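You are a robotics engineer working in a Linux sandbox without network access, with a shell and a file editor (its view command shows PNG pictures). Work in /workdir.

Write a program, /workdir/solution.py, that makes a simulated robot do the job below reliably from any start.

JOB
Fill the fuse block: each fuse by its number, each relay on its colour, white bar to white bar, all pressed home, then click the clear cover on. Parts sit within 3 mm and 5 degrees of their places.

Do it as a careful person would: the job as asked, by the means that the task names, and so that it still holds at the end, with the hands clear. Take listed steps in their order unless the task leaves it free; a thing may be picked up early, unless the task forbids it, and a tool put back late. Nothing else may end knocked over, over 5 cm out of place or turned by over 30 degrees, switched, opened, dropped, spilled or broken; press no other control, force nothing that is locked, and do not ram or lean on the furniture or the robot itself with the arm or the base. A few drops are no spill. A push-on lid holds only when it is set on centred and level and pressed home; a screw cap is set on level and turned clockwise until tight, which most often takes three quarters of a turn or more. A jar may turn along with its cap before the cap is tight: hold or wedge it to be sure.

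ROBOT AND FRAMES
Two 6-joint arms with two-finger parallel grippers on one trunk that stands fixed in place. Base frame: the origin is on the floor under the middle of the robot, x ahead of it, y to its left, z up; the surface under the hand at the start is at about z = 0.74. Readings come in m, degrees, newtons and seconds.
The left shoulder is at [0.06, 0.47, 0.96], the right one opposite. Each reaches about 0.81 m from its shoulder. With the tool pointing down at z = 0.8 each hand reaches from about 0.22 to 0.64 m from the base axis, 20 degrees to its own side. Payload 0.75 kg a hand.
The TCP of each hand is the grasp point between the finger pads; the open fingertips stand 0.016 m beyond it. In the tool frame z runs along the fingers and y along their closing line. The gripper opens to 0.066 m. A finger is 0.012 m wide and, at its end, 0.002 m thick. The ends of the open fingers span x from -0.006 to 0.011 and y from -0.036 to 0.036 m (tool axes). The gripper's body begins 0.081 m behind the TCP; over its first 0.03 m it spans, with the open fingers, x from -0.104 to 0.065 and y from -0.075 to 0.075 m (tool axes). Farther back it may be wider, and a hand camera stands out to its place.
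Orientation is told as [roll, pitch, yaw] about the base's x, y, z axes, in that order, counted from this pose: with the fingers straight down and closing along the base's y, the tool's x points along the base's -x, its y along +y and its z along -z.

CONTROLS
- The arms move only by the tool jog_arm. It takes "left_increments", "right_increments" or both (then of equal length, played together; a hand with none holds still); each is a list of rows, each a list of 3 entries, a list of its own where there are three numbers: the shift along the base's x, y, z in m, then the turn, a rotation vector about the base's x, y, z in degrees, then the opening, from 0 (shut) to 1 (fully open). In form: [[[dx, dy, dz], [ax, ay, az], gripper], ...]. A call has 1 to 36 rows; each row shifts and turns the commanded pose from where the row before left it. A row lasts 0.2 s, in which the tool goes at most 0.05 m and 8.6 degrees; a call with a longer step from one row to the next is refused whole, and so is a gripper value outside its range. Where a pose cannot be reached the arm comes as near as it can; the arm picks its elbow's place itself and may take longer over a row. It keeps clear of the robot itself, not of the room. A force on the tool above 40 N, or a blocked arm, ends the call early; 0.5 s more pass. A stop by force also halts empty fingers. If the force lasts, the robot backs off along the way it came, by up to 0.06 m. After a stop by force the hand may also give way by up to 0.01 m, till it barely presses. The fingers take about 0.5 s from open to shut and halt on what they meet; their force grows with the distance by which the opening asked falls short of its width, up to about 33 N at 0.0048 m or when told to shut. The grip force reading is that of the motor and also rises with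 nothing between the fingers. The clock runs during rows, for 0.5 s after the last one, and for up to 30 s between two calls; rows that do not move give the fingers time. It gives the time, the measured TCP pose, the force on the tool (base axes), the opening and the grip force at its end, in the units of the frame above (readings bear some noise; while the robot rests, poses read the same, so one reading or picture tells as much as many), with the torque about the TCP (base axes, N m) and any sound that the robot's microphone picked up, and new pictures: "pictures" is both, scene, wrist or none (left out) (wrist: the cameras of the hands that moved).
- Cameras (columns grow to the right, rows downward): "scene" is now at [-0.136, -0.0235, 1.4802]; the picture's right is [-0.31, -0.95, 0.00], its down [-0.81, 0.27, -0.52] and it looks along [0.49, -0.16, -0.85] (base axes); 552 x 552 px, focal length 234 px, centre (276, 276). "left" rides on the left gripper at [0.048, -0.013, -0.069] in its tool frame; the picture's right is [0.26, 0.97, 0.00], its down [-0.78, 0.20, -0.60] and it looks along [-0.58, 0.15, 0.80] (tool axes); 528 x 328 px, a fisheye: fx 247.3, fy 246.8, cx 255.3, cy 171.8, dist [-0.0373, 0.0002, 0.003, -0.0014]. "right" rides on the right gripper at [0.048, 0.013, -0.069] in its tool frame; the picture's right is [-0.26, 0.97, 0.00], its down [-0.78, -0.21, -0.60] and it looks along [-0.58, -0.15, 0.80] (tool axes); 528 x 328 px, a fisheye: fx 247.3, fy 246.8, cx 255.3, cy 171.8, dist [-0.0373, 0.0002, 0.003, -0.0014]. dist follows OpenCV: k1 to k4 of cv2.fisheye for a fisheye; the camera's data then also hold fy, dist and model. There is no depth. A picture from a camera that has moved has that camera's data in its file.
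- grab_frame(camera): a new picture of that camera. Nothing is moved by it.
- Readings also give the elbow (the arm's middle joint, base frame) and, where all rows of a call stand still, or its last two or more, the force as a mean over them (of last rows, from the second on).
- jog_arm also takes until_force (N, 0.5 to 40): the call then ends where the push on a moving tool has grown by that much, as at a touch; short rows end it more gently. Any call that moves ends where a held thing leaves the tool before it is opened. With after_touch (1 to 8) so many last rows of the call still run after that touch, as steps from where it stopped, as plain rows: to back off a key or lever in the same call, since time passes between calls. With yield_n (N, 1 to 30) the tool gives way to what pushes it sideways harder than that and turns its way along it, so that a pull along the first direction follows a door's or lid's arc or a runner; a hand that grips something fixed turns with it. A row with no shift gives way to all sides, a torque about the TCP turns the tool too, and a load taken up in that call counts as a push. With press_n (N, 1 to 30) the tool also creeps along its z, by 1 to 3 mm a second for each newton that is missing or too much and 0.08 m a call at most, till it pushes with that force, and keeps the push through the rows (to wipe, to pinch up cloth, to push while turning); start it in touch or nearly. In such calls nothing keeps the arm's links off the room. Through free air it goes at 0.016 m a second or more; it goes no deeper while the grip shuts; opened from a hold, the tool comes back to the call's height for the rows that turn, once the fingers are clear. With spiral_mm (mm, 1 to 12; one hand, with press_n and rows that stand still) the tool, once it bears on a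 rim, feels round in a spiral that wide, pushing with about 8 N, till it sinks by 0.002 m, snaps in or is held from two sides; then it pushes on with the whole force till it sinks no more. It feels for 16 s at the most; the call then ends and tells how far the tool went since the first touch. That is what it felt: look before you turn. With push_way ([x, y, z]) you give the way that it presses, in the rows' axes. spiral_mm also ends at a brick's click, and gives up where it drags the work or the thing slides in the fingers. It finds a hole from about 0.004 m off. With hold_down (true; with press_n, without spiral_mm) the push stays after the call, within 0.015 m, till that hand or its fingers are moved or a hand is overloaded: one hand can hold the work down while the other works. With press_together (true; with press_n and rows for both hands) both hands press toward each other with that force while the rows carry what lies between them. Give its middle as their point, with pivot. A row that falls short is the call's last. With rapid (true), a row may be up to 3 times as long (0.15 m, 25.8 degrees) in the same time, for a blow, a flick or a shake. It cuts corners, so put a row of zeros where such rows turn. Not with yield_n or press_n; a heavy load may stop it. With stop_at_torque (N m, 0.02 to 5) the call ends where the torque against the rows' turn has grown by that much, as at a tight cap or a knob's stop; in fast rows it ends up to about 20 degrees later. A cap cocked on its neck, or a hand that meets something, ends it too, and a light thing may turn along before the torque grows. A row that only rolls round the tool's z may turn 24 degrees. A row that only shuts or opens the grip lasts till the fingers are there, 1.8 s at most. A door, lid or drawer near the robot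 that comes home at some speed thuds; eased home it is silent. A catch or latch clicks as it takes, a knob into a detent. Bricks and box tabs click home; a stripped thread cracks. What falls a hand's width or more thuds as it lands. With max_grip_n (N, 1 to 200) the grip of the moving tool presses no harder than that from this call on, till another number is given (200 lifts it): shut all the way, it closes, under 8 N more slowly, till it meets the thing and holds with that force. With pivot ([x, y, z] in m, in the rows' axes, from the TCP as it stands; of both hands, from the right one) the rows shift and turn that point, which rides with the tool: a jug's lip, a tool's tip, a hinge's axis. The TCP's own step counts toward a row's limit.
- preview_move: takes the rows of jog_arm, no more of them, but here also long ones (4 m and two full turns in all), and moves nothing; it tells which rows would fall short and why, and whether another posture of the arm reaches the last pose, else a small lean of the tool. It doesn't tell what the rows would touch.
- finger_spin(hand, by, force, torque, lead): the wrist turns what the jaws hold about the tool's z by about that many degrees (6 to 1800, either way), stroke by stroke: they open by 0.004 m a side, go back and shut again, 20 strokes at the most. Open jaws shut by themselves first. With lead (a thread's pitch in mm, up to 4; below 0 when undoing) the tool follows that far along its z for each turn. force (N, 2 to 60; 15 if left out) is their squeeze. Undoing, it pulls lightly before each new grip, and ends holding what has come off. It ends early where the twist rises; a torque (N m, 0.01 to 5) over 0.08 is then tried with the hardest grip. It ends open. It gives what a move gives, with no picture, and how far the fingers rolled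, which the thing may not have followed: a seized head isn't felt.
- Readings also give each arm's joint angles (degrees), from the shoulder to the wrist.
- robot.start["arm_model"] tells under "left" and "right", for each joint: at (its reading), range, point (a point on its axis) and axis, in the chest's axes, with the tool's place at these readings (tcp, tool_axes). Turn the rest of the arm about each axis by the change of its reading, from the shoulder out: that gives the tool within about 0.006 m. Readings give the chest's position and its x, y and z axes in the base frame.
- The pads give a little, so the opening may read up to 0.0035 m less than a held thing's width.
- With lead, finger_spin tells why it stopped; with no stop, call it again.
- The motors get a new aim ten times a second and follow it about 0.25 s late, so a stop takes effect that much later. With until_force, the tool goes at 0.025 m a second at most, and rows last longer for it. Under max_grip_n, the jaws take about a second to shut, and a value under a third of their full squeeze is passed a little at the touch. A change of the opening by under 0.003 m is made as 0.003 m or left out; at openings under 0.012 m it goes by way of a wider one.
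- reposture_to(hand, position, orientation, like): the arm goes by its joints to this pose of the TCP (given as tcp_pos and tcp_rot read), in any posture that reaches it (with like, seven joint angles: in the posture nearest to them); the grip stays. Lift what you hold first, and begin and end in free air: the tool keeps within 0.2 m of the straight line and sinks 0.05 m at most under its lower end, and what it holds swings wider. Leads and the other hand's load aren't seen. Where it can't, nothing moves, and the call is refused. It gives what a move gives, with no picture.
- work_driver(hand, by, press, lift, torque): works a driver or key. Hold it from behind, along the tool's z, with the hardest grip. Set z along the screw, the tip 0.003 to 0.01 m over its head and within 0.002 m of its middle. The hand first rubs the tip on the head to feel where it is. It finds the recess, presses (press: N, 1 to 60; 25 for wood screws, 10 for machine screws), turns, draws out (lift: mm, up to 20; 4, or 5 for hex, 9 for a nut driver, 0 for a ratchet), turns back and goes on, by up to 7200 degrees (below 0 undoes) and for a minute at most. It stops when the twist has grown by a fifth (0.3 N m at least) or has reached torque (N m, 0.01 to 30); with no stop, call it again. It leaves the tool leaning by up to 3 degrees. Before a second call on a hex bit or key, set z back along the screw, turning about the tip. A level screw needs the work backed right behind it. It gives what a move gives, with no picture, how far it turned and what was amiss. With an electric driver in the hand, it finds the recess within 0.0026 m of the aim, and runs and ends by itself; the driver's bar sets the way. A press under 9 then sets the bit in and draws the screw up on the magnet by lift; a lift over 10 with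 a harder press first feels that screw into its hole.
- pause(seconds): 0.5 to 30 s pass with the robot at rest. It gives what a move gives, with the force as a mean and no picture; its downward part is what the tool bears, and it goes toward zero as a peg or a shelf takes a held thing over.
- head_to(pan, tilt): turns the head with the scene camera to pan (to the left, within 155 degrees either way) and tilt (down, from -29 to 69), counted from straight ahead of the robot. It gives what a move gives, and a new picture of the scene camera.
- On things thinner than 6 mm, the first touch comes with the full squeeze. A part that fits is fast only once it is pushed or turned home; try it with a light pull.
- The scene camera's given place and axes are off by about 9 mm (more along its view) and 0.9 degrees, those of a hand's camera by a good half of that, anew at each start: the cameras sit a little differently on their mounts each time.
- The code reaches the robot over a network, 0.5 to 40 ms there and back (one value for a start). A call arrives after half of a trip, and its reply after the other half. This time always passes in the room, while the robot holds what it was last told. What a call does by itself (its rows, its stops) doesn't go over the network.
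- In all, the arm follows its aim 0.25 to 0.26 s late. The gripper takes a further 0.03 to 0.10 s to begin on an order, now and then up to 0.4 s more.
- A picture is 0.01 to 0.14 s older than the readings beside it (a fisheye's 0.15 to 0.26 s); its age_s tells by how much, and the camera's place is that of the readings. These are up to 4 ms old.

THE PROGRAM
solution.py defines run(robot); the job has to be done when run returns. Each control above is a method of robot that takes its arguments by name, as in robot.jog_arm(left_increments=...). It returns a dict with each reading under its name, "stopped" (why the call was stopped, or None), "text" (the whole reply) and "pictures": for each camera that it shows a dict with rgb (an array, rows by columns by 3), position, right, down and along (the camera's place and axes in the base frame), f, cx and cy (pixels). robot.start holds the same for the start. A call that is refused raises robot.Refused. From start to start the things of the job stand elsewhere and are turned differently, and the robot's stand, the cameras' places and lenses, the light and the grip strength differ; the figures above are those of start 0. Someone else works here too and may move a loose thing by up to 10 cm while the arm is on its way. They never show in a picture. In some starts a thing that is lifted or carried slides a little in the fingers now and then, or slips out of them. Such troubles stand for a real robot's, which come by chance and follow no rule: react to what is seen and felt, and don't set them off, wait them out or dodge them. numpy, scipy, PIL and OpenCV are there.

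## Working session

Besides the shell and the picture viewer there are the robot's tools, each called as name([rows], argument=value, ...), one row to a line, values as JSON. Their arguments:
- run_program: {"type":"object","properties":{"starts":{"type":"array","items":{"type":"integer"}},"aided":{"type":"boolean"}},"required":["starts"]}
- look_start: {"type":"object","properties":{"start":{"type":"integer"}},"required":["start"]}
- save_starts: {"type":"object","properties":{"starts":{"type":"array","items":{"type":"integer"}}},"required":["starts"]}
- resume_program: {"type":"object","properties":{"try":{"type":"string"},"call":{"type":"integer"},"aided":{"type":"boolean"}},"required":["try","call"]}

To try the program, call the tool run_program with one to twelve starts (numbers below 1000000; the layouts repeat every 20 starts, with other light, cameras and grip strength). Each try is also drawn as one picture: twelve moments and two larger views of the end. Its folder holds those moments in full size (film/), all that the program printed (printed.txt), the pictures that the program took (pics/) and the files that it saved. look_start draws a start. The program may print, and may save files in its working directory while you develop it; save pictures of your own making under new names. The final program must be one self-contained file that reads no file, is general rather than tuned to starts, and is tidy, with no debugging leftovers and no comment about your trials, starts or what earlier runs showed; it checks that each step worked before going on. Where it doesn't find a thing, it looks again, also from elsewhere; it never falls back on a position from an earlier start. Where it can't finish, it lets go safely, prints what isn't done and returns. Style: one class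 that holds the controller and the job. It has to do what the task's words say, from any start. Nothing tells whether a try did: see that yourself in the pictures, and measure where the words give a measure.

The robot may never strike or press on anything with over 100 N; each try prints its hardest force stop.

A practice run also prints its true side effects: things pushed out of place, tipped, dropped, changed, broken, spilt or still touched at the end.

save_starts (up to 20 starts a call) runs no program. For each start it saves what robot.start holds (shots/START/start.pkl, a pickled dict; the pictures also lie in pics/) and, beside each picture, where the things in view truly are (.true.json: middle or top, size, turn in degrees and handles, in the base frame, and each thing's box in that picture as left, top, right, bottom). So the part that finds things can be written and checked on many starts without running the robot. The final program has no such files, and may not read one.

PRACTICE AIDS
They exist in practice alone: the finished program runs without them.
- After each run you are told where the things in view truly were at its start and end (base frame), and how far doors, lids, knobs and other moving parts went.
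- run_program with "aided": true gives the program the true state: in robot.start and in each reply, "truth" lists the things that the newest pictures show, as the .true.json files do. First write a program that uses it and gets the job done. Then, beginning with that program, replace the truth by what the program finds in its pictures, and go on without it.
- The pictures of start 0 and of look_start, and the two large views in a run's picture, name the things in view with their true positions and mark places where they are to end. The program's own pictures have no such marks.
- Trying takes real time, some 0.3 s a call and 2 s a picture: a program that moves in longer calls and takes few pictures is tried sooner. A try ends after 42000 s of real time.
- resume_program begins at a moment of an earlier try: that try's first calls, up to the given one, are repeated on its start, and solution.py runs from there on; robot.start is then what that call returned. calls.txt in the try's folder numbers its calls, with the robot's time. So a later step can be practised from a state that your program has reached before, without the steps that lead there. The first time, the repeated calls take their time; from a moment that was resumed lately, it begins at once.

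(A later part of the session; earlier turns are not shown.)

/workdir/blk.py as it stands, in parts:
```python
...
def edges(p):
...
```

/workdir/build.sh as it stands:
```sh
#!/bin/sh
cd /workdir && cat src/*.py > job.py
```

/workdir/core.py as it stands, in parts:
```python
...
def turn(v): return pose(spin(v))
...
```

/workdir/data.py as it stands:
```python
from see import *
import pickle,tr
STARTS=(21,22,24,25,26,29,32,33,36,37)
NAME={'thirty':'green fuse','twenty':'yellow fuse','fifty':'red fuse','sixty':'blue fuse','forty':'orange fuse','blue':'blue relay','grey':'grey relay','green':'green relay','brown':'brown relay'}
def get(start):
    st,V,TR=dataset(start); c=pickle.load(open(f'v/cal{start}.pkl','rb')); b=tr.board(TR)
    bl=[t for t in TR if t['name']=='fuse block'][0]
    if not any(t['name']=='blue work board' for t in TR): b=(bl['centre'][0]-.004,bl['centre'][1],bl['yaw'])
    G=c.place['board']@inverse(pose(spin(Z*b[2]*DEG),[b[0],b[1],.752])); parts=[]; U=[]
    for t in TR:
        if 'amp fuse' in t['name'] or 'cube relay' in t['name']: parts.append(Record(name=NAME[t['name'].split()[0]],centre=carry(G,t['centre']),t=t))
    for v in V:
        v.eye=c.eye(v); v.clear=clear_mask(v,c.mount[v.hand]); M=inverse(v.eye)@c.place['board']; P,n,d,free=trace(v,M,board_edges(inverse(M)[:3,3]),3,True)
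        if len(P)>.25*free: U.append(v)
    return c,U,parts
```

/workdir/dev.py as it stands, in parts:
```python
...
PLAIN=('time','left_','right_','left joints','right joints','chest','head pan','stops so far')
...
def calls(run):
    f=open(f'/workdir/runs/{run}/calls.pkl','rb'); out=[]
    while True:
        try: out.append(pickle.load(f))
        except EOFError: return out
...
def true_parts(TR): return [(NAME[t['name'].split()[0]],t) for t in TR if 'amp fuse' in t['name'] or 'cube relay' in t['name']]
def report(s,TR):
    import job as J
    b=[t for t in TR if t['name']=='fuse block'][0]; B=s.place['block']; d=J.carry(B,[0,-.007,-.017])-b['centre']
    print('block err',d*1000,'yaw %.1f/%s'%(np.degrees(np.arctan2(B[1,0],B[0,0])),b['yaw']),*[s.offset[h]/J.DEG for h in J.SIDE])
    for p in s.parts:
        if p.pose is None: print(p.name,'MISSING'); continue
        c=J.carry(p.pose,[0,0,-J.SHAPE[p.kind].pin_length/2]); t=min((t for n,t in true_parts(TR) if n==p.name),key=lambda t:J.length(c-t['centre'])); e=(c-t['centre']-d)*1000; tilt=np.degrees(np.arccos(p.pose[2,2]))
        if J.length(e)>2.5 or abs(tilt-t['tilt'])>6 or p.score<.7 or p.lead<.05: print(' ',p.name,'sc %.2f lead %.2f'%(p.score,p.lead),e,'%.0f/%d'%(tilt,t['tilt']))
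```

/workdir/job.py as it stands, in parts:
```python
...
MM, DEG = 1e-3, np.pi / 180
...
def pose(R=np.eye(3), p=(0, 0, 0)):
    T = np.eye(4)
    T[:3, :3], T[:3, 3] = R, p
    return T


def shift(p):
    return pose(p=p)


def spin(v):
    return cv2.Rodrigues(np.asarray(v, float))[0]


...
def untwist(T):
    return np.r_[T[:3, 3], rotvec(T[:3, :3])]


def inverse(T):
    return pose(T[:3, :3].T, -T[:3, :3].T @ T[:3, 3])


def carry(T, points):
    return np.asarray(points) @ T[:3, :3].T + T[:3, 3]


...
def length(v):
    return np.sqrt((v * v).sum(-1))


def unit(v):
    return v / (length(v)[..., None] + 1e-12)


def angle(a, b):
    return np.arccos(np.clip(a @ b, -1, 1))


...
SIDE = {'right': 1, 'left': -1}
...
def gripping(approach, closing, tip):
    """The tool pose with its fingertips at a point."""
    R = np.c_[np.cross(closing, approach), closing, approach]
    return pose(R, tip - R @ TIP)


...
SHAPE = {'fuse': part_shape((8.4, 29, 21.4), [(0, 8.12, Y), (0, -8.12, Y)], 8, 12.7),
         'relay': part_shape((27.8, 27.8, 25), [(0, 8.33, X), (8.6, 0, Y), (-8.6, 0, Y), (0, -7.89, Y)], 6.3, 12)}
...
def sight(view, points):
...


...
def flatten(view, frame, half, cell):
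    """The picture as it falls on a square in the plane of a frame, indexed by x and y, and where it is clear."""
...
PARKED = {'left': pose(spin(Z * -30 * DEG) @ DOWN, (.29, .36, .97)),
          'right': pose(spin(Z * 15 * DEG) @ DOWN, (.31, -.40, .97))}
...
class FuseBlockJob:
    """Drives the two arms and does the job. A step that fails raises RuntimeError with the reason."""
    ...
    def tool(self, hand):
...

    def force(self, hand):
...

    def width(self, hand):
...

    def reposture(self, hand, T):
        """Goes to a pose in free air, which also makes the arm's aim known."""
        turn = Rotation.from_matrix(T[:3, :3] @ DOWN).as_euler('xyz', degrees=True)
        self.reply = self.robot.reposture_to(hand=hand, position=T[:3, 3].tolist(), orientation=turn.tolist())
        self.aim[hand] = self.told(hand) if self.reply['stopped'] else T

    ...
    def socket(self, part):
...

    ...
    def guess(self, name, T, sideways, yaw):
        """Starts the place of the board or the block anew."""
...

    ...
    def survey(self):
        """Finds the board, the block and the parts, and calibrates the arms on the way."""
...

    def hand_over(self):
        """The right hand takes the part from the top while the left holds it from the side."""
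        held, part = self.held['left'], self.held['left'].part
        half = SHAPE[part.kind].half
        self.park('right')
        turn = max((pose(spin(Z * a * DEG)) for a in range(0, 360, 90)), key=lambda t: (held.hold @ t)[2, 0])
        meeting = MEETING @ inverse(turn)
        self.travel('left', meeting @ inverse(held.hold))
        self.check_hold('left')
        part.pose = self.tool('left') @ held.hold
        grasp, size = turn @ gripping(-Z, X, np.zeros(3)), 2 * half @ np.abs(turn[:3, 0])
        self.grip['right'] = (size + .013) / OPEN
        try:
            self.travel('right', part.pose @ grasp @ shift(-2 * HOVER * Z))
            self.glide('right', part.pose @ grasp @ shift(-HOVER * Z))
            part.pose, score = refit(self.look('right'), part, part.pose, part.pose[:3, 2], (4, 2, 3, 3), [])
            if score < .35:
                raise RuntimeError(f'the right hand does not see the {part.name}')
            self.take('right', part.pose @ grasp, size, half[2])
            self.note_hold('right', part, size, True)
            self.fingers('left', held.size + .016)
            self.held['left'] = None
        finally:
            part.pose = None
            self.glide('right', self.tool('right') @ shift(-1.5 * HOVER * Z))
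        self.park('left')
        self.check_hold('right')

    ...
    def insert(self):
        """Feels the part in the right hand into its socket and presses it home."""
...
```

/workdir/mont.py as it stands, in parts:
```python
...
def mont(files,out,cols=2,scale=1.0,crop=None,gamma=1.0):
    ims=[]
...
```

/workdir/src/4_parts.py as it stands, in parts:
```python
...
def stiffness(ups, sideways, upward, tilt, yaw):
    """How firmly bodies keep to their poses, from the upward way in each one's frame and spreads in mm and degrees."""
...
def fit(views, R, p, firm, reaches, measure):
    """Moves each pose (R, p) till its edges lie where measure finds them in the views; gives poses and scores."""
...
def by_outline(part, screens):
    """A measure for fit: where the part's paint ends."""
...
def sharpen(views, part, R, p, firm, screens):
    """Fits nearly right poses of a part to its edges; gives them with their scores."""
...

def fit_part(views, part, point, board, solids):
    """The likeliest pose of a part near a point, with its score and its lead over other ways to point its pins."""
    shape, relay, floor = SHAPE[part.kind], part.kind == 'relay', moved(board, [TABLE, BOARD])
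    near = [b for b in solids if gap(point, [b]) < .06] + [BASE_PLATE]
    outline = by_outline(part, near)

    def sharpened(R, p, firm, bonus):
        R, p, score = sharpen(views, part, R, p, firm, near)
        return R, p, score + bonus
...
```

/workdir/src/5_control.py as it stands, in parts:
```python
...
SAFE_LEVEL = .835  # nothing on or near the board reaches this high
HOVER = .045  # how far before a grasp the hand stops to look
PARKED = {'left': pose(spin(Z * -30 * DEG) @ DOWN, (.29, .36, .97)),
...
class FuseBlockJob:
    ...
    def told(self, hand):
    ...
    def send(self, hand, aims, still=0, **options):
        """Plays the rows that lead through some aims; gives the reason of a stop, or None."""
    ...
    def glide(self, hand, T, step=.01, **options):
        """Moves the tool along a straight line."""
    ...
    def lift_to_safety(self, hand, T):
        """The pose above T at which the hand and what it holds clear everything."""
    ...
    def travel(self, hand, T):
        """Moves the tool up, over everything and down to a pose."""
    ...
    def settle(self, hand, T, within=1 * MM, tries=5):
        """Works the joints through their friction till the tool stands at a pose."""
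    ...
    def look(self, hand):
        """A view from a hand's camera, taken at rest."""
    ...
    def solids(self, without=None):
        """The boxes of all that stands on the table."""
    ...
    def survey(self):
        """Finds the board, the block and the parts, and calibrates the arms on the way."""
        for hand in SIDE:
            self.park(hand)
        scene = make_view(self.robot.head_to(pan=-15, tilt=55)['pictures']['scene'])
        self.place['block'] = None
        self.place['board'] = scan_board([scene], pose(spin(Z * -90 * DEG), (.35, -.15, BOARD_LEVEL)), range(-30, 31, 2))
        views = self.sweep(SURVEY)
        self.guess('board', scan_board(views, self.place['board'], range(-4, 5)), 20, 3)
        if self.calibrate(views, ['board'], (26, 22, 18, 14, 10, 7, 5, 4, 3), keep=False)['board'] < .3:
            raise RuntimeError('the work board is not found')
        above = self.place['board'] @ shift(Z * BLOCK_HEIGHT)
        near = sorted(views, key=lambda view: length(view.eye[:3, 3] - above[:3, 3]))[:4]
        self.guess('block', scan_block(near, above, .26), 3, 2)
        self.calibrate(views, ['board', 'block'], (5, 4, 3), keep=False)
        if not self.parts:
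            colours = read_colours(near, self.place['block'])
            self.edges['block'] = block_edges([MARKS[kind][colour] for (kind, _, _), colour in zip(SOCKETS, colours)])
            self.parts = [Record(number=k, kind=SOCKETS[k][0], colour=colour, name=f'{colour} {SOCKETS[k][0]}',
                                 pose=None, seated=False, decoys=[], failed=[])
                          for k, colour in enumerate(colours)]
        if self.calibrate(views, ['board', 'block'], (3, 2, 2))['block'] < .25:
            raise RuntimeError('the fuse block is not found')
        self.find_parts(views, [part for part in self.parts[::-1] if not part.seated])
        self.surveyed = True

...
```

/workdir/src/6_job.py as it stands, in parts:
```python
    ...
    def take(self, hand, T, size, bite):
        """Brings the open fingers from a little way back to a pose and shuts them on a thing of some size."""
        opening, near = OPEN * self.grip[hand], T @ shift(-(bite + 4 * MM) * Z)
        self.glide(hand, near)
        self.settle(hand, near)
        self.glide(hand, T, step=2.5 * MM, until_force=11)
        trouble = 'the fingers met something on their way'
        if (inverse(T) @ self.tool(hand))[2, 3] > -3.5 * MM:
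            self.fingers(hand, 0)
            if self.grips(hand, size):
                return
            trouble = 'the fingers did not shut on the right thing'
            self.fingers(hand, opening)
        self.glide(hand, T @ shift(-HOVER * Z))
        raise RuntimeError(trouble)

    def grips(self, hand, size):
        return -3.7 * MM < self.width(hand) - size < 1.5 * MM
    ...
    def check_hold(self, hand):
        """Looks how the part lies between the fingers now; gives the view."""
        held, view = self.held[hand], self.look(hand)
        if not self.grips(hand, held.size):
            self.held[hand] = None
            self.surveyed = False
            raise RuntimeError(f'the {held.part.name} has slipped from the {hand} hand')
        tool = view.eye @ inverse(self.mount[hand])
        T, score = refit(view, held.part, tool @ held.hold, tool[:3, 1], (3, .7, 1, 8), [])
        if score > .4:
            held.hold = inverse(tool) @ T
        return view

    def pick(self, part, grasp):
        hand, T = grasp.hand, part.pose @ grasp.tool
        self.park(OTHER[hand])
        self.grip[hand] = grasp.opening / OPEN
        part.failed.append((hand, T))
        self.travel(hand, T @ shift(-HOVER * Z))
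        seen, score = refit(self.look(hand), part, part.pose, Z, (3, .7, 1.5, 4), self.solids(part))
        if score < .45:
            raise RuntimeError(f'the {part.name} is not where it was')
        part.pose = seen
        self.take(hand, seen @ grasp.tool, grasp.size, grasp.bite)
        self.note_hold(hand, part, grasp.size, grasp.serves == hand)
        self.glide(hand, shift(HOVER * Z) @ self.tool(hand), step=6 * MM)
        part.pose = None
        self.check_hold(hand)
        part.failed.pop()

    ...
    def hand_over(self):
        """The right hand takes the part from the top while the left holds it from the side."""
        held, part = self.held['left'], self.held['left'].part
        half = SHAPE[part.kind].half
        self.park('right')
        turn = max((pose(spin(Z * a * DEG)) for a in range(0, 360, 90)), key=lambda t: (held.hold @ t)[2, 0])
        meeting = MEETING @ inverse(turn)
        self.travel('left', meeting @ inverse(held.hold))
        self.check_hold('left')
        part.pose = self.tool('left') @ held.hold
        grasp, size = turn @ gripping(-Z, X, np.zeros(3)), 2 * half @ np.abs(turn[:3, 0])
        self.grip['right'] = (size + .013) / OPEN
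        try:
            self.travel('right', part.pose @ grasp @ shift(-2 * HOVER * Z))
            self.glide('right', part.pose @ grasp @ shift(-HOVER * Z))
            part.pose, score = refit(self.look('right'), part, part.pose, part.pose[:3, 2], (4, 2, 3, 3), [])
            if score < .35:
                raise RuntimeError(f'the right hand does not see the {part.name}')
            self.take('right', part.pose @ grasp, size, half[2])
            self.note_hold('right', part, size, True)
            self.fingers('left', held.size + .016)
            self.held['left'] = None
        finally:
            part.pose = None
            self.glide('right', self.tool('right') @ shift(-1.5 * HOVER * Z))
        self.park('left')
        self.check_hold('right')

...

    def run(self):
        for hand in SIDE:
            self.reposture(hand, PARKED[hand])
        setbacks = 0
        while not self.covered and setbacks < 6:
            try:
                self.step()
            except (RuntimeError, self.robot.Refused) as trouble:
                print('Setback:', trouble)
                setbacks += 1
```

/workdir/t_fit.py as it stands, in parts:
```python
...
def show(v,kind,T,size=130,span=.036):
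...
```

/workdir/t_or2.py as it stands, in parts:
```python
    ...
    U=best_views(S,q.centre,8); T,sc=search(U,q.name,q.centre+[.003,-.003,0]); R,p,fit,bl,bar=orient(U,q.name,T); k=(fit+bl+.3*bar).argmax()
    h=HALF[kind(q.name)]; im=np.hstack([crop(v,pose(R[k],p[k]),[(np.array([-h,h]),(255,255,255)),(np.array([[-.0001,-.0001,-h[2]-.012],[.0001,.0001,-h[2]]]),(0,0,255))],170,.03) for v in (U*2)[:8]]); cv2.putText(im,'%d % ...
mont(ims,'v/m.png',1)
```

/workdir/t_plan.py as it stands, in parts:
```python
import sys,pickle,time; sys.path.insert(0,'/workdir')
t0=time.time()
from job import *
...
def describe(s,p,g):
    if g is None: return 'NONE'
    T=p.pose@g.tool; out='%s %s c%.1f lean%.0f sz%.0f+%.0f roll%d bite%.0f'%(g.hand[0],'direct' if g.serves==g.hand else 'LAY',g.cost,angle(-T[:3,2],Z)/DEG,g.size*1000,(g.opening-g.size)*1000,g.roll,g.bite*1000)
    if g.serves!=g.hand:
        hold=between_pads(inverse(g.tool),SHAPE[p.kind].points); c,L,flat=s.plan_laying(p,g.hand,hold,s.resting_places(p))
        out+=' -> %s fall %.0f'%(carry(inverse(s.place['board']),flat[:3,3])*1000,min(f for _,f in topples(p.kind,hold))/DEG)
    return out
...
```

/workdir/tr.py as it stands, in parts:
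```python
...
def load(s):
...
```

```bash
cd /workdir && df -h . | tail -1
cat > trial.py <<'E'
"""Dev wrapper round the job: logs, pickles the state before each step, saves overlay crops."""
import sys,pickle,time,os,traceback
import job as J
from job import *
from dev import *
from t_fit import show
LOG=None
def log(*a):
    global LOG
    if LOG is None: LOG=open('log.txt','w')
    print(*a,file=LOG,flush=True)
def d6(A,B):
    v=untwist(inverse(A)@B); return '%s %s'%(np.round(v[:3]/MM,1),np.round(v[3:]/DEG,1))
class LogSpy(Spy):
    def __getattr__(s,name):
        def call(**kw):
            r=getattr(s._r,name)(**kw); s.n+=1; pickle.dump((name,kw,r),s.f); s.f.flush()
            if r.get('truth'): s.truth=r['truth']
            odd=[l for l in r.get('text','').split('\n') if l.strip() and not l.startswith(PLAIN) and 'picture' not in l[:40]]
            if odd: log('   [%d]'%s.n,' | '.join(odd)[:260])
            return r
        return call
    truth=[]
_refit=J.refit
CUR=None
def refit(view,part,T,axis,spreads,screens):
    U,sc=_refit(view,part,T,axis,spreads,screens); n=CUR.robot.n; who=sys._getframe(1).f_code.co_name
    log('   refit',n,who,'sc %.2f'%sc,d6(T,U),CUR.true_of(part,U))
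    os.makedirs('crops',exist_ok=True); im=show(view,part.kind,U,200,.034); cv2.putText(im,'%d %s %.2f'%(n,who[:7],sc),(2,12),0,.45,(255,255,255)); cv2.imwrite('crops/%04d.png'%n,im)
    pickle.dump((Record(**{**vars(view),'maps':{}}),part,T,axis,spreads,screens),open('crops/%04d.pkl'%n,'wb'))
    return U,sc
J.refit=refit
class Trial(FuseBlockJob):
    def true_of(s,part,T):
        c=carry(T,[0,0,-SHAPE[part.kind].pin_length/2]); ts=[t for n,t in true_parts(s.robot.truth) if n==part.name]
        if not ts: return ''
        t=min(ts,key=lambda t:length(c-t['centre'])); return 'err %s tilt %.0f/%d'%(np.round((c-t['centre'])/MM,1),np.arccos(min(1,T[2,2]))/DEG,t['tilt'])
    def step(s):
        global CUR; CUR=s
        r=s.robot; s.robot=None; pickle.dump(s,open('st_%04d.pkl'%r.n,'wb')); s.robot=r
        try: super().step()
        except Exception as e: log('!!',r.n,repr(e)); raise
    def plan(s,part):
        from t_plan import describe
        g=super().plan(part); log('  plan',part.name,np.round(part.pose[:3,3]/MM),'sc %.2f lead %.2f'%(part.score,part.lead),s.true_of(part,part.pose),'NONE' if g is None else '%s %s c%.1f lean%.0f sz%.0f+%.0f roll%d bite%.0f'%(g.hand[0],'direct' if g.serves==g.hand else 'LAY',g.cost,angle(-(part.pose@g.tool)[:3,2],Z)/DEG,g.size*1000,(g.opening-g.size)*1000,g.roll,g.bite*1000)); return g
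    def take(s,hand,T,size,bite):
        try: super().take(hand,T,size,bite)
        finally: log('   take',s.robot.n,d6(T,s.tool(hand)),'w %.1f'%(s.width(hand)/MM),'F',s.force(hand))
    def follow_block(s,view):
        B=s.place['block']; e=view.eye; super().follow_block(view); log('   block',d6(inverse(e)@B,inverse(view.eye)@s.place['block']))
    def _depth(s,hand):
        h=s.held[hand]; return d6(s.socket(h.part),s.tool(hand)@h.hold)+' F %s'%s.force(hand) if h and h.part else ''
    def press(s,hand,**k):
        log('   before press',s._depth(hand)); r=super().press(hand,**k); log('   pressed',r,s._depth(hand)); return r
    def push(s,hand,f):
        r=super().push(hand,f); log('   pushed',f,r,s._depth(hand)); return r
def _wrap(name):
    def f(s,*a,**k):
        log('%s %d t=%.0f'%(name,s.robot.n,s.reply.get('time',0)),*[x.name if hasattr(x,'name') else x for x in a if hasattr(x,'name') or isinstance(x,str)])
        return getattr(FuseBlockJob,name)(s,*a,**k)
    setattr(Trial,name,f)
for n in ('survey','inspect','pick','lay','hand_over','insert','check_seats','close_cover'):
    if hasattr(FuseBlockJob,n): _wrap(n)
def go(robot,state=None):
    spy=LogSpy(robot)
    try:
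        if state:
            s=pickle.load(open('/workdir/runs/'+state,'rb')); s.robot=spy; spy.n=int(state[-8:-4]); s.reply=robot.start; s.reposture0=True
            keep=s.reposture; n=[2]
            def skip(h,T):
                n[0]-=1
                if n[0]<0: keep(h,T)
            s.reposture=skip; Trial.__getstate__=lambda s:{k:v for k,v in vars(s).items() if k!='reposture'}
        else: s=Trial(spy)
        s.run(); print('end t=%.0f calls %d cpu %.0f'%(s.reply['time'],spy.n,time.process_time()))
    except Exception: print(traceback.format_exc()[-900:])
E
cat > solution.py <<'E'
import sys; sys.path.insert(0,'/workdir')
import trial
def run(robot): trial.go(robot)
E
python3 -c "import trial"
```

```text
/dev/vda        252G  2.5G   79G   4% /
```

run_program(starts=[60,67], aided=true)

```text
start 60: the program ran to its end; ended at 167 s after 72 calls; force stops 0; side effects: fb fuse is still touched; picture: runs/019_start60/film.png
truly, at the start (base frame, m): fuse block middle [0.336, -0.255, 0.769], turned -89.0 degrees; blue cube relay middle [0.374, 0.004, 0.772], turned -89.0 degrees; grey cube relay middle [0.451, -0.1, 0.754], turned -27.0 degrees; green cube relay middle [0.412, 0.136, 0.754], turned -30.0 degrees; brown cube relay middle [0.375, -0.046, 0.772], turned -179.0 degrees; thirty amp fuse middle [0.258, 0.123, 0.744], turned -95.0 degrees; twenty amp fuse middle [0.28, -0.037, 0.771], turned -89.0 degrees; fifty amp fuse middle [0.281, -0.068, 0.771], turned -89.0 degrees; sixty amp fuse middle [0.25, 0.193, 0.744], turned 113.0 degrees; twenty amp fuse middle [0.282, -0.099, 0.771], turned -89.0 degrees; forty amp fuse middle [0.28, -0.006, 0.771], turned -89.0 degrees; clear fuse cover middle [0.342, -0.503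, 0.784], turned -99.0 degrees; sponge middle [0.515, -0.01, 0.756]; spliced wire with shrink sleeve middle [0.522, -0.125, 0.743], turned -76.0 degrees; blue work board middle [0.332, -0.255, 0.753], turned -89.0 degrees; multimeter knob middle [0.541, -0.35, 0.776], turned to 0.0 degrees (shut 0.0, open 120.0)
truly, at the end (base frame, m): fuse block middle [0.336, -0.255, 0.769], turned -89.0 degrees; blue cube relay middle [0.374, 0.004, 0.772], turned -89.0 degrees; grey cube relay middle [0.451, -0.1, 0.754], turned -27.0 degrees; green cube relay middle [0.412, 0.136, 0.754], turned -30.0 degrees; brown cube relay middle [0.375, -0.046, 0.772], turned -179.0 degrees; thirty amp fuse middle [0.329, 0.014, 0.876], turned 83.0 degrees; twenty amp fuse middle [0.28, -0.037, 0.771], turned -89.0 degrees; fifty amp fuse middle [0.281, -0.068, 0.771], turned -89.0 degrees; sixty amp fuse middle [0.25, 0.193, 0.744], turned 113.0 degrees; twenty amp fuse middle [0.282, -0.099, 0.771], turned -89.0 degrees; forty amp fuse middle [0.28, -0.006, 0.771], turned -89.0 degrees; clear fuse cover middle [0.342, -0.503, 0.784], turned -99.0 degrees; sponge middle [0.515, -0.01, 0.756]; spliced wire with shrink sleeve middle [0.522, -0.125, 0.743], turned -76.0 degrees; blue work board middle [0.332, -0.255, 0.753], turned -89.0 degrees; red test probe middle [0.5, -0.46, 0.745], turned -90.0 degrees
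truly, parts that move: multimeter knob turns from 0 (shut) to 120 (open) degrees: 0 at the start, 0 to 0 on the way, 0 at the end
import 5.555152893066406e-05
Setback: the fingers met something on their way
Setback: the right arm did not get through: None
Setback: the right arm did not get through: None
Setback: the right arm did not get through: None
Setback: the right arm did not get through: None
Setback: the right arm did not get through: None
end t=167 calls 72 cpu 11

start 67: the program ran to its end; ended at 451 s after 199 calls; force stops 0; side effects: none; picture: runs/019_start67/film.png
truly, at the start (base frame, m): fuse block middle [0.346, -0.125, 0.769], turned -91.0 degrees; blue cube relay middle [0.392, 0.133, 0.772], turned -91.0 degrees; grey cube relay middle [0.484, -0.024, 0.754], turned 8.0 degrees; green cube relay middle [0.463, 0.187, 0.759], turned 11.0 degrees; brown cube relay middle [0.391, 0.083, 0.772], turned 179.0 degrees; thirty amp fuse middle [0.298, 0.157, 0.771], turned -91.0 degrees; twenty amp fuse middle [0.297, 0.095, 0.771], turned -91.0 degrees; fifty amp fuse middle [0.297, 0.064, 0.771], turned -91.0 degrees; sixty amp fuse middle [0.337, 0.202, 0.756], turned -71.0 degrees; twenty amp fuse middle [0.296, 0.033, 0.771], turned -91.0 degrees; forty amp fuse middle [0.298, 0.126, 0.771], turned -91.0 degrees; clear fuse cover middle [0.339, -0.362, 0.784], turned -91.0 degrees; blue work board middle [0.342, -0.125, 0.753], turned -91.0 degrees; lithium cell middle [0.502, -0.15, 0.749], turned -78.0 degrees; spliced wire with shrink sleeve middle [0.522, -0.025, 0.743], turned -76.0 degrees; lithium cell middle [0.555, -0.118, 0.749], turned 8.0 degrees
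truly, at the end (base frame, m): fuse block middle [0.346, -0.125, 0.769], turned -91.0 degrees; blue cube relay middle [0.392, 0.133, 0.772], turned -91.0 degrees; grey cube relay middle [0.484, -0.024, 0.754], turned 8.0 degrees; green cube relay middle [0.463, 0.187, 0.759], turned 11.0 degrees; brown cube relay middle [0.391, 0.083, 0.772], turned 179.0 degrees; thirty amp fuse middle [0.298, 0.157, 0.771], turned -91.0 degrees; twenty amp fuse middle [0.297, 0.095, 0.771], turned -91.0 degrees; fifty amp fuse middle [0.297, 0.064, 0.771], turned -91.0 degrees; sixty amp fuse middle [0.337, 0.202, 0.756], turned -71.0 degrees; twenty amp fuse middle [0.296, 0.033, 0.771], turned -91.0 degrees; forty amp fuse middle [0.298, 0.126, 0.771], turned -91.0 degrees; clear fuse cover middle [0.339, -0.362, 0.784], turned -91.0 degrees; scrap basin middle [0.645, 0.26, 0.791], turned -90.0 degrees; sponge middle [0.515, 0.09, 0.756]; usb hub middle [0.515, 0.49, 0.749], turned -90.0 degrees; dead capacitor middle [0.655, 0.22, 0.762], turned -90.0 degrees
truly, parts that move: multimeter knob turns from 0 (shut) to 120 (open) degrees: 0 at the start, 0 to 0 on the way, 0 at the end
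Setback: the colours on the block cannot be read
Setback: the colours on the block cannot be read
Setback: the colours on the block cannot be read
Setback: the colours on the block cannot be read
Setback: the colours on the block cannot be read
Setback: the colours on the block cannot be read
end t=451 calls 199 cpu 16
```

```bash
cd /workdir; cat runs/019_start60/log.txt | head -40; head -12 runs/019_start67/log.txt; ls runs/019_start67/pics | head -20; python3 -c "
from mont import mont; import glob
mont(sorted(glob.glob('runs/019_start60/crops/*.png')),'v/m.png',6)"
```

```text
survey 2 t=3
inspect 34 t=77 green fuse
  plan green fuse [266. 128. 744.] sc 1.02 lead 0.36 err [ 6.9 -1.8  0. ] tilt 90/88 l direct c2.9 lean0 sz29+9 roll0 bite7
pick 40 t=98 green fuse
   refit 42 pick sc 0.77 [1.1 0.2 0.4] [-0.8 -0.3  0.4] err [ 6.8 -1.4 -1.1] tilt 90/88
   [48] stopped in row 5 (left hand): the force on the tool changed by as much as was asked; the commanded pose now lies on the row's line, as far along as the tool got
   take 49 [-0.   1.  -1.9] [ 0.  -0.  -0.1] w 27.7 F [ 1.7 -3.6  0.4]
   refit 51 check_hold sc 0.79 [10.8  0.2 -6.4] [ 0.4 11.2 -0. ] err [ 6.6 -7.2 -9.9] tilt 102/89
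hand_over 51 t=114
   refit 53 check_hold sc 0.89 [-11.1  -0.    4.4] [-0.4  5.6 -0.1] err [ 4.3 -4.9  3.1] tilt 52/34
   refit 57 hand_over sc 0.61 [-3.2 -2.5 -5.7] [ -3.7 -13.7  -1.3] err [ 3.4 -1.1  2.7] tilt 38/34
   [58] right hand out of reach, approached as far as the arm can: row 2 (row 2: joint 6 at its end (1 is at the shoulder); short by 0.031 m and 3.0 degrees)
   [65] right hand out of reach, approached as far as the arm can: row 6 (row 6: joint 6 at its end (1 is at the shoulder); short by 0.004 m and 1.0 degrees)
   take 65 [-27.7  32.9 -64.8] [ 9.5  0.9 -6.1] w 21.0 F [-6.4 -5.7  0.1]
!! 66 RuntimeError('the fingers met something on their way')
hand_over 66 t=151
!! 68 RuntimeError('the right arm did not get through: None')
hand_over 68 t=161
!! 69 RuntimeError('the right arm did not get through: None')
hand_over 69 t=163
!! 70 RuntimeError('the right arm did not get through: None')
hand_over 70 t=164
!! 71 RuntimeError('the right arm did not get through: None')
hand_over 71 t=166
!! 72 RuntimeError('the right arm did not get through: None')
survey 2 t=3
!! 34 RuntimeError('the colours on the block cannot be read')
survey 34 t=72
!! 67 RuntimeError('the colours on the block cannot be read')
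survey 67 t=148
!! 100 RuntimeError('the colours on the block cannot be read')
survey 100 t=224
!! 133 RuntimeError('the colours on the block cannot be read')
survey 133 t=299
!! 166 RuntimeError('the colours on the block cannot be read')
survey 166 t=375
!! 199 RuntimeError('the colours on the block cannot be read')
000_left.json
000_left.png
000_right.json
000_right.png
000_scene.json
000_scene.png
003_scene.json
003_scene.png
005_right.json
005_right.png
008_right.json
008_right.png
010_right.json
010_right.png
013_right.json
013_right.png
015_right.json
015_right.png
018_right.json
018_right.png
```

View /workdir/v/m.png

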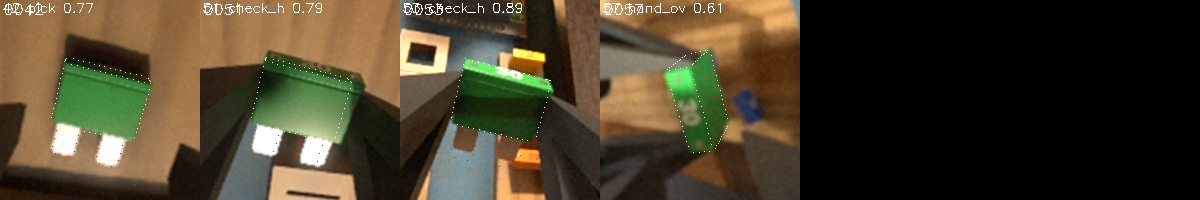

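```bash
cd /workdir && cat > /tmp/a.py <<'E'
import sys,pickle; sys.path.insert(0,'/workdir')
from job import *
from mont import mont
ims=[]
s=pickle.load(open('runs/019_start60/st_0051.pkl','rb')) if 0 else None
for n in (51,53,57):
    v,part,T,axis,sp,scr=pickle.load(open('runs/019_start60/crops/%04d.pkl'%n,'rb'))
    im=v.rgb[...,::-1].copy(); im=(255*(im/255.)**.7).astype(np.uint8); e=cv2.morphologyEx(v.clear,cv2.MORPH_GRADIENT,np.ones((2,2)))>0; im[e]=(0,255,255)
    for u in sight(v,carry(T,SHAPE['fuse'].edges.at)): cv2.circle(im,(int(round(u[0])),int(round(u[1]))),0,(255,0,255),-1)
    ims.append(im)
ims.append(cv2.imread('runs/019_start67/pics/005_right.png'))
mont(ims,'v/m.png',2,1.3)
E
python3 /tmp/a.py
```

```text
(no output)
```

View /workdir/v/m.png

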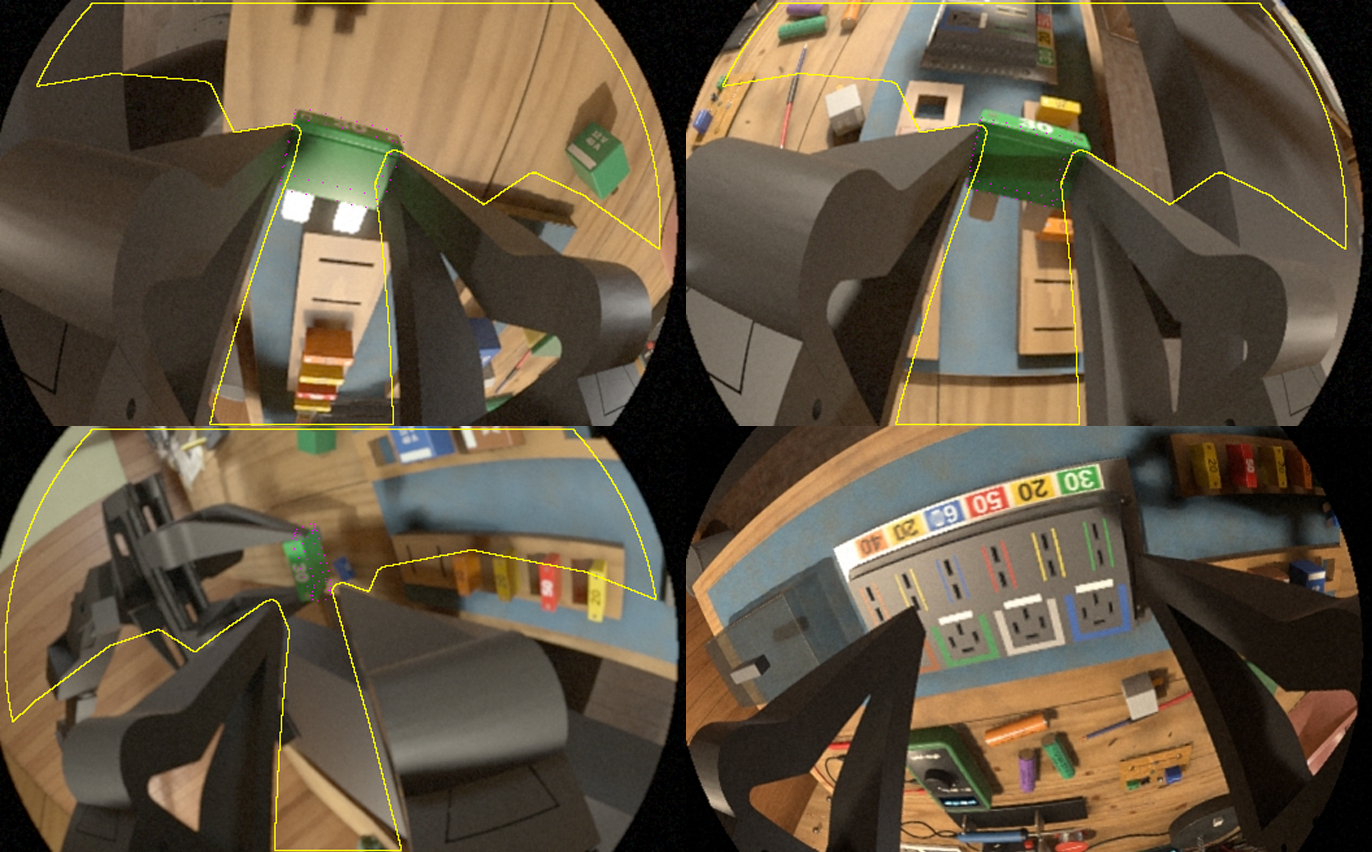

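```bash
cd /workdir && cat >> dev.py <<'E'
class Replay:
    """Plays logged replies back in order."""
    class Refused(Exception): pass
    def __init__(s,run,at=0): s.log=calls(run); s.start=s.log[at][2]; s.n=at; s.truth=[]
    def __getattr__(s,name):
        def call(**kw):
            s.n+=1; assert s.log[s.n][0]==name,(s.n,name,s.log[s.n][0]); r=s.log[s.n][2]; s.truth=r.get('truth') or s.truth; return r
        return call
E
cat > /tmp/a.py <<'E'
import sys,pickle; sys.path.insert(0,'/workdir')
import job as J
from job import *
from dev import *
from mont import mont
s=FuseBlockJob(Replay('019_start67'))
for h in SIDE: s.reposture(h,PARKED[h])
sb=J.scan_block
def spy(views,guess,half):
    T=sb(views,guess,half); print('block',T[:3,3]*1000,np.arctan2(T[1,0],T[0,0])/DEG,'guess',guess[:3,3]*1000,np.arctan2(guess[1,0],guess[0,0])/DEG,s.offset)
    ims=[(lambda r:(r[0]*r[1][...,None])[...,::-1].astype(np.uint8))(flatten(v,guess,half,2*MM)) for v in views]; mont(ims,'v/m.png',4,1.2); return T
J.scan_block=spy
cal=s.calibrate
def c(*a,**k): r=cal(*a,**k); print(r,s.place['board'][:3,3]*1000); return r
s.calibrate=c
try: s.survey()
except RuntimeError as e: print(e)
E
python3 /tmp/a.py
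```

```text
{'board': np.float64(0.8005653266331658)} [ 343.2 -125.3  752. ]
block [ 355.2 -125.5  786. ] -90.70151328612486 guess [ 343.2 -125.4  786. ] -90.70151328612486 {'right': array([ 0. ,  0. , -0. , -0.1, -0. ,  0.1]), 'left': array([-0.,  0., -0.,  0.,  0.,  0.])}
{'board': np.float64(0.795369211514393), 'block': np.float64(0.8794587945879458)} [ 342.7 -125.3  752. ]
the colours on the block cannot be read
```

View /workdir/v/m.png

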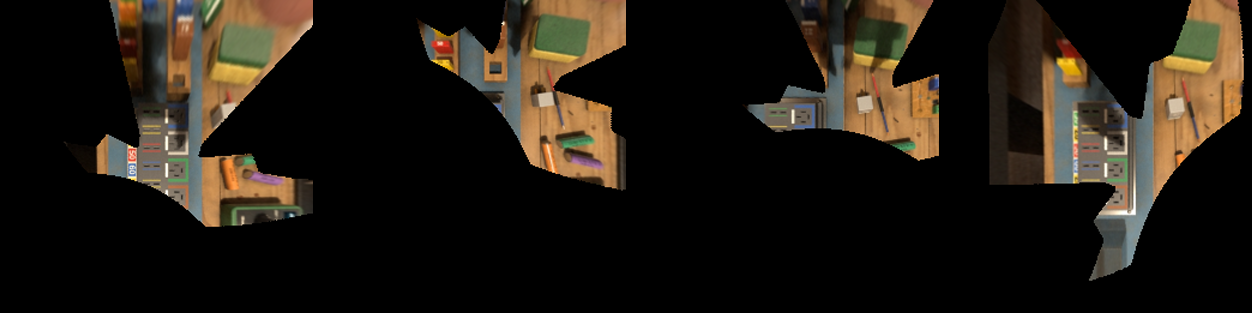

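```bash
cd /workdir && python3 - <<'E'
p='src/4_parts.py'; s=open(p).read()
old=s[s.index("def refit("):s.index("def fit_part(")]
new='''def refit(views, part, T, axis, spreads, screens):
    """A part's pose near T and its score; the spreads are those of stiffness, with an axis in place of upward."""
    R = np.array([spin(axis * turn * spreads[3] * DEG) @ T[:3, :3] for turn in (0, 0, -2, 2)])
    p, firm, ray = np.tile(T[:3, 3], (4, 1)), stiffness(axis @ R, *spreads), (T[:3, 3] - views[0].eye[:3, 3]) @ R
    flat = firm + stiffness(unit(ray), 100, .2, .5, 100)
    reach = 3 * spreads[0] * MM * views[0].focal[0] / length(ray[0]) + 3
    R[1:], p[1:], _ = fit(views, R[1:], p[1:], flat[1:], np.geomspace(reach, 4, 5), by_outline(part, screens))
    R, p, score = sharpen(views, part, R, p, firm, screens)
    k = np.argmax(score + [.06, .04, 0, 0])
    return pose(R[k], p[k]), score[k]


'''
s=s.replace(old,new)
open(p,'w').write(s)
p='src/5_control.py'; s=open(p).read()
s=s.replace("near = sorted(views, key=lambda view: length(view.eye[:3, 3] - above[:3, 3]))[:4]","near = [view for view in views if view.hand == 'right' and length(view.eye[:3, 3] - above[:3, 3]) < .35]")
s=s.replace("HOVER = .045  #","HOVER = .05  #")
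open(p,'w').write(s)
p='src/6_job.py'; s=open(p).read()
s=s.replace("T, score = refit(view, held.part, tool @ held.hold, tool[:3, 1], (3, .7, 1, 8), [])","T, score = refit([view], held.part, tool @ held.hold, tool[:3, 1], (1.2, .3, .3, 3), [])")
s=s.replace('''        self.travel(hand, T @ shift(-HOVER * Z))
        seen, score = refit(self.look(hand), part, part.pose, Z, (3, .7, 1.5, 4), self.solids(part))
''','''        self.travel(hand, T @ shift([-.012, 0, -HOVER - .005]))
        seen, score = refit([self.look(hand)], part, part.pose, Z, (2, .3, .5, 3), self.solids(part))
''')
s=s.replace('''        self.glide(hand, near)
        self.settle(hand, near)
        self.glide(hand, T, step''','''        self.glide(hand, T @ shift(-HOVER * Z))
        self.glide(hand, near)
        self.settle(hand, near)
        self.glide(hand, T, step''')
s=s.replace("turn @ gripping(-Z, X, np.zeros(3))","turn @ gripping(-Z, -X, np.zeros(3))")
s=s.replace('''            self.glide('right', part.pose @ grasp @ shift(-HOVER * Z))
            part.pose, score = refit(self.look('right'), part, part.pose, part.pose[:3, 2], (4, 2, 3, 3), [])
''','''            views = []
            for aside in (-.045, -.008):
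                self.glide('right', part.pose @ grasp @ shift([aside, 0, -HOVER]))
                views.append(self.look('right'))
            part.pose, score = refit(views, part, part.pose, meeting[:3, :3] @ turn[:3, 1], (3, 3, .7, 3), [])
''')
s=s.replace('''                setbacks += 1
''','''                setbacks += 1
                self.recover()
''')
s=s.replace('''    def run(self):''','''    def recover(self):
        """Lifts both hands clear and makes their aims known again."""
        for hand in SIDE:
            rise = self.lift_to_safety(hand, self.tool(hand))[2, 3] - self.tool(hand)[2, 3]
            if rise > 0:
                self.send(hand, [shift(Z * (rise + .005)) @ self.aim[hand]])
            self.reposture(hand, self.told(hand))

    def run(self):''')
open(p,'w').write(s)
p='trial.py'; s=open(p).read()
s=s.replace("def refit(view,part,T,axis,spreads,screens):\n    U,sc=_refit(view,","def refit(views,part,T,axis,spreads,screens):\n    view=views[-1]; U,sc=_refit(views,")
s=s.replace("(Record(**{**vars(view),'maps':{}}),part","([Record(**{**vars(v),'maps':{}}) for v in views],part")
open(p,'w').write(s)
E
sed -i "s/^t0=time.time()$//; s/^print('import.*//" t_plan.py; ./build.sh; cat > crops.py <<'E'
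import sys,glob,cv2
from mont import mont
run=sys.argv[1]; a,b=(int(sys.argv[2]),int(sys.argv[3])) if len(sys.argv)>2 else (0,9999)
f=[x for x in sorted(glob.glob(f'runs/{run}/crops/*.png')) if a<=int(x[-8:-4])<=b][:28]
mont([cv2.imread(x) for x in f],'v/m.png',7)
E
```

```text
(no output)
```

run_program(starts=[60,67], aided=true)

```text
start 60: the program ran to its end; ended at 353 s after 198 calls; force stops 2, the hardest at 43 N; side effects: fb fuse is still touched; picture: runs/020_start60/film.png
truly, at the start (base frame, m): fuse block middle [0.336, -0.255, 0.769], turned -89.0 degrees; blue cube relay middle [0.374, 0.004, 0.772], turned -89.0 degrees; grey cube relay middle [0.451, -0.1, 0.754], turned -27.0 degrees; green cube relay middle [0.412, 0.136, 0.754], turned -30.0 degrees; brown cube relay middle [0.375, -0.046, 0.772], turned -179.0 degrees; thirty amp fuse middle [0.258, 0.123, 0.744], turned -95.0 degrees; twenty amp fuse middle [0.28, -0.037, 0.771], turned -89.0 degrees; fifty amp fuse middle [0.281, -0.068, 0.771], turned -89.0 degrees; sixty amp fuse middle [0.25, 0.193, 0.744], turned 113.0 degrees; twenty amp fuse middle [0.282, -0.099, 0.771], turned -89.0 degrees; forty amp fuse middle [0.28, -0.006, 0.771], turned -89.0 degrees; clear fuse cover middle [0.342, -0.503, 0.784], turned -99.0 degrees; sponge middle [0.515, -0.01, 0.756]; spliced wire with shrink sleeve middle [0.522, -0.125, 0.743], turned -76.0 degrees; blue work board middle [0.332, -0.255, 0.753], turned -89.0 degrees; multimeter knob middle [0.541, -0.35, 0.776], turned to 0.0 degrees (shut 0.0, open 120.0)
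truly, at the end (base frame, m): fuse block middle [0.336, -0.254, 0.769], turned -89.0 degrees; blue cube relay middle [0.374, 0.004, 0.772], turned -89.0 degrees; grey cube relay middle [0.451, -0.1, 0.754], turned -27.0 degrees; green cube relay middle [0.412, 0.136, 0.754], turned -30.0 degrees; brown cube relay middle [0.375, -0.046, 0.772], turned -179.0 degrees; thirty amp fuse middle [0.324, -0.18, 0.791], turned 91.0 degrees; twenty amp fuse middle [0.324, -0.21, 0.791], turned -89.0 degrees; fifty amp fuse middle [0.325, -0.24, 0.791], turned -89.0 degrees; sixty amp fuse middle [0.304, -0.398, 0.945], turned 106.0 degrees; twenty amp fuse middle [0.282, -0.098, 0.771], turned -89.0 degrees; forty amp fuse middle [0.28, -0.006, 0.771], turned -89.0 degrees; clear fuse cover middle [0.342, -0.503, 0.784], turned -99.0 degrees; blue work board middle [0.332, -0.255, 0.753], turned -89.0 degrees; red test probe middle [0.5, -0.46, 0.745], turned -90.0 degrees; multimeter knob middle [0.541, -0.35, 0.776], turned to 0.0 degrees (shut 0.0, open 120.0); memory stick middle [0.515, 0.418, 0.775], turned -90.0 degrees
truly, parts that move: multimeter knob turns from 0 (shut) to 120 (open) degrees: 0 at the start, 0 to 0 on the way, 0 at the end
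Setback: the green fuse did not find its socket
Setback: the yellow fuse did not find its socket
Setback: the fuse block is not where it was
d, target, yaw + side + turn, slant + lean, (distance + back) * MM)
             ~~~~~~~~~~~~~~^^^^^^^^^^^^^^^^^^^^^^^^^^^^^^^^^^^^^^^^^^^^^^^^^^^^^^^^^^^^^^^^^^^^^^^
  File "/workdir/job.py", line 962, in viewpoint
    free = points[:, 2].min() > .795 and gap(points, self.solids() + [BASE_PLATE]).min() > .018 \
                                                     ~~~~~~~~~~~^^
  File "/workdir/job.py", line 947, in solids
    boxes += moved(self.socket(part), SHAPE[part.kind].boxes[:1])
                   ~~~~~~~~~~~^^^^^^
  File "/workdir/job.py", line 954, in socket
    return self.place['block'] @ shift([x * MM, y * MM, SHAPE[part.kind].half[2] + .2 * MM])
           ~~~~~~~~~~~~~~~~~~~~^~~~~~~~~~~~~~~~~~~~~~~~~~~~~~~~~~~~~~~~~~~~~~~~~~~~~~~~~~~~~
ValueError: matmul: Input operand 0 does not have enough dimensions (has 0, gufunc core with signature (n?,k),(k,m?)->(n?,m?) requires 1)

start 67: the program ran to its end; ended at 231 s after 115 calls; force stops 0; side effects: fb fuse is still touched; picture: runs/020_start67/film.png
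truly, at the start (base frame, m): fuse block middle [0.346, -0.125, 0.769], turned -91.0 degrees; blue cube relay middle [0.392, 0.133, 0.772], turned -91.0 degrees; grey cube relay middle [0.484, -0.024, 0.754], turned 8.0 degrees; green cube relay middle [0.463, 0.187, 0.759], turned 11.0 degrees; brown cube relay middle [0.391, 0.083, 0.772], turned 179.0 degrees; thirty amp fuse middle [0.298, 0.157, 0.771], turned -91.0 degrees; twenty amp fuse middle [0.297, 0.095, 0.771], turned -91.0 degrees; fifty amp fuse middle [0.297, 0.064, 0.771], turned -91.0 degrees; sixty amp fuse middle [0.337, 0.202, 0.756], turned -71.0 degrees; twenty amp fuse middle [0.296, 0.033, 0.771], turned -91.0 degrees; forty amp fuse middle [0.298, 0.126, 0.771], turned -91.0 degrees; clear fuse cover middle [0.339, -0.362, 0.784], turned -91.0 degrees; blue work board middle [0.342, -0.125, 0.753], turned -91.0 degrees; lithium cell middle [0.502, -0.15, 0.749], turned -78.0 degrees; spliced wire with shrink sleeve middle [0.522, -0.025, 0.743], turned -76.0 degrees; lithium cell middle [0.555, -0.118, 0.749], turned 8.0 degrees
truly, at the end (base frame, m): fuse block middle [0.336, -0.127, 0.769], turned -89.0 degrees; blue cube relay middle [0.375, 0.131, 0.772], turned -89.0 degrees; grey cube relay middle [0.484, -0.024, 0.754], turned 8.0 degrees; green cube relay middle [0.454, 0.186, 0.754], turned 7.0 degrees; brown cube relay middle [0.376, 0.081, 0.772], turned -179.0 degrees; thirty amp fuse middle [0.324, -0.053, 0.791], turned -89.0 degrees; twenty amp fuse middle [0.303, -0.4, 0.952], turned -76.0 degrees; fifty amp fuse middle [0.282, 0.06, 0.771], turned -89.0 degrees; sixty amp fuse middle [0.318, 0.199, 0.756], turned -69.0 degrees; twenty amp fuse middle [0.282,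 0.029, 0.771], turned -89.0 degrees; forty amp fuse middle [0.281, 0.122, 0.771], turned -89.0 degrees; clear fuse cover middle [0.336, -0.364, 0.784], turned -89.0 degrees; red test probe middle [0.5, -0.36, 0.745], turned -90.0 degrees; black test probe middle [0.524, -0.36, 0.745], turned -90.0 degrees; multimeter knob middle [0.541, -0.25, 0.776], turned to 0.0 degrees (shut 0.0, open 120.0); usb hub middle [0.515, 0.49, 0.749], turned -90.0 degrees
truly, parts that move: multimeter knob turns from 0 (shut) to 120 (open) degrees: 0 at the start, 0 to 0 on the way, 0 at the end
Setback: the fuse block is not where it was
d, target, yaw + side + turn, slant + lean, (distance + back) * MM)
             ~~~~~~~~~~~~~~^^^^^^^^^^^^^^^^^^^^^^^^^^^^^^^^^^^^^^^^^^^^^^^^^^^^^^^^^^^^^^^^^^^^^^^
  File "/workdir/job.py", line 962, in viewpoint
    free = points[:, 2].min() > .795 and gap(points, self.solids() + [BASE_PLATE]).min() > .018 \
                                                     ~~~~~~~~~~~^^
  File "/workdir/job.py", line 947, in solids
    boxes += moved(self.socket(part), SHAPE[part.kind].boxes[:1])
                   ~~~~~~~~~~~^^^^^^
  File "/workdir/job.py", line 954, in socket
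    return self.place['block'] @ shift([x * MM, y * MM, SHAPE[part.kind].half[2] + .2 * MM])
           ~~~~~~~~~~~~~~~~~~~~^~~~~~~~~~~~~~~~~~~~~~~~~~~~~~~~~~~~~~~~~~~~~~~~~~~~~~~~~~~~~
ValueError: matmul: Input operand 0 does not have enough dimensions (has 0, gufunc core with signature (n?,k),(k,m?)->(n?,m?) requires 1)
```

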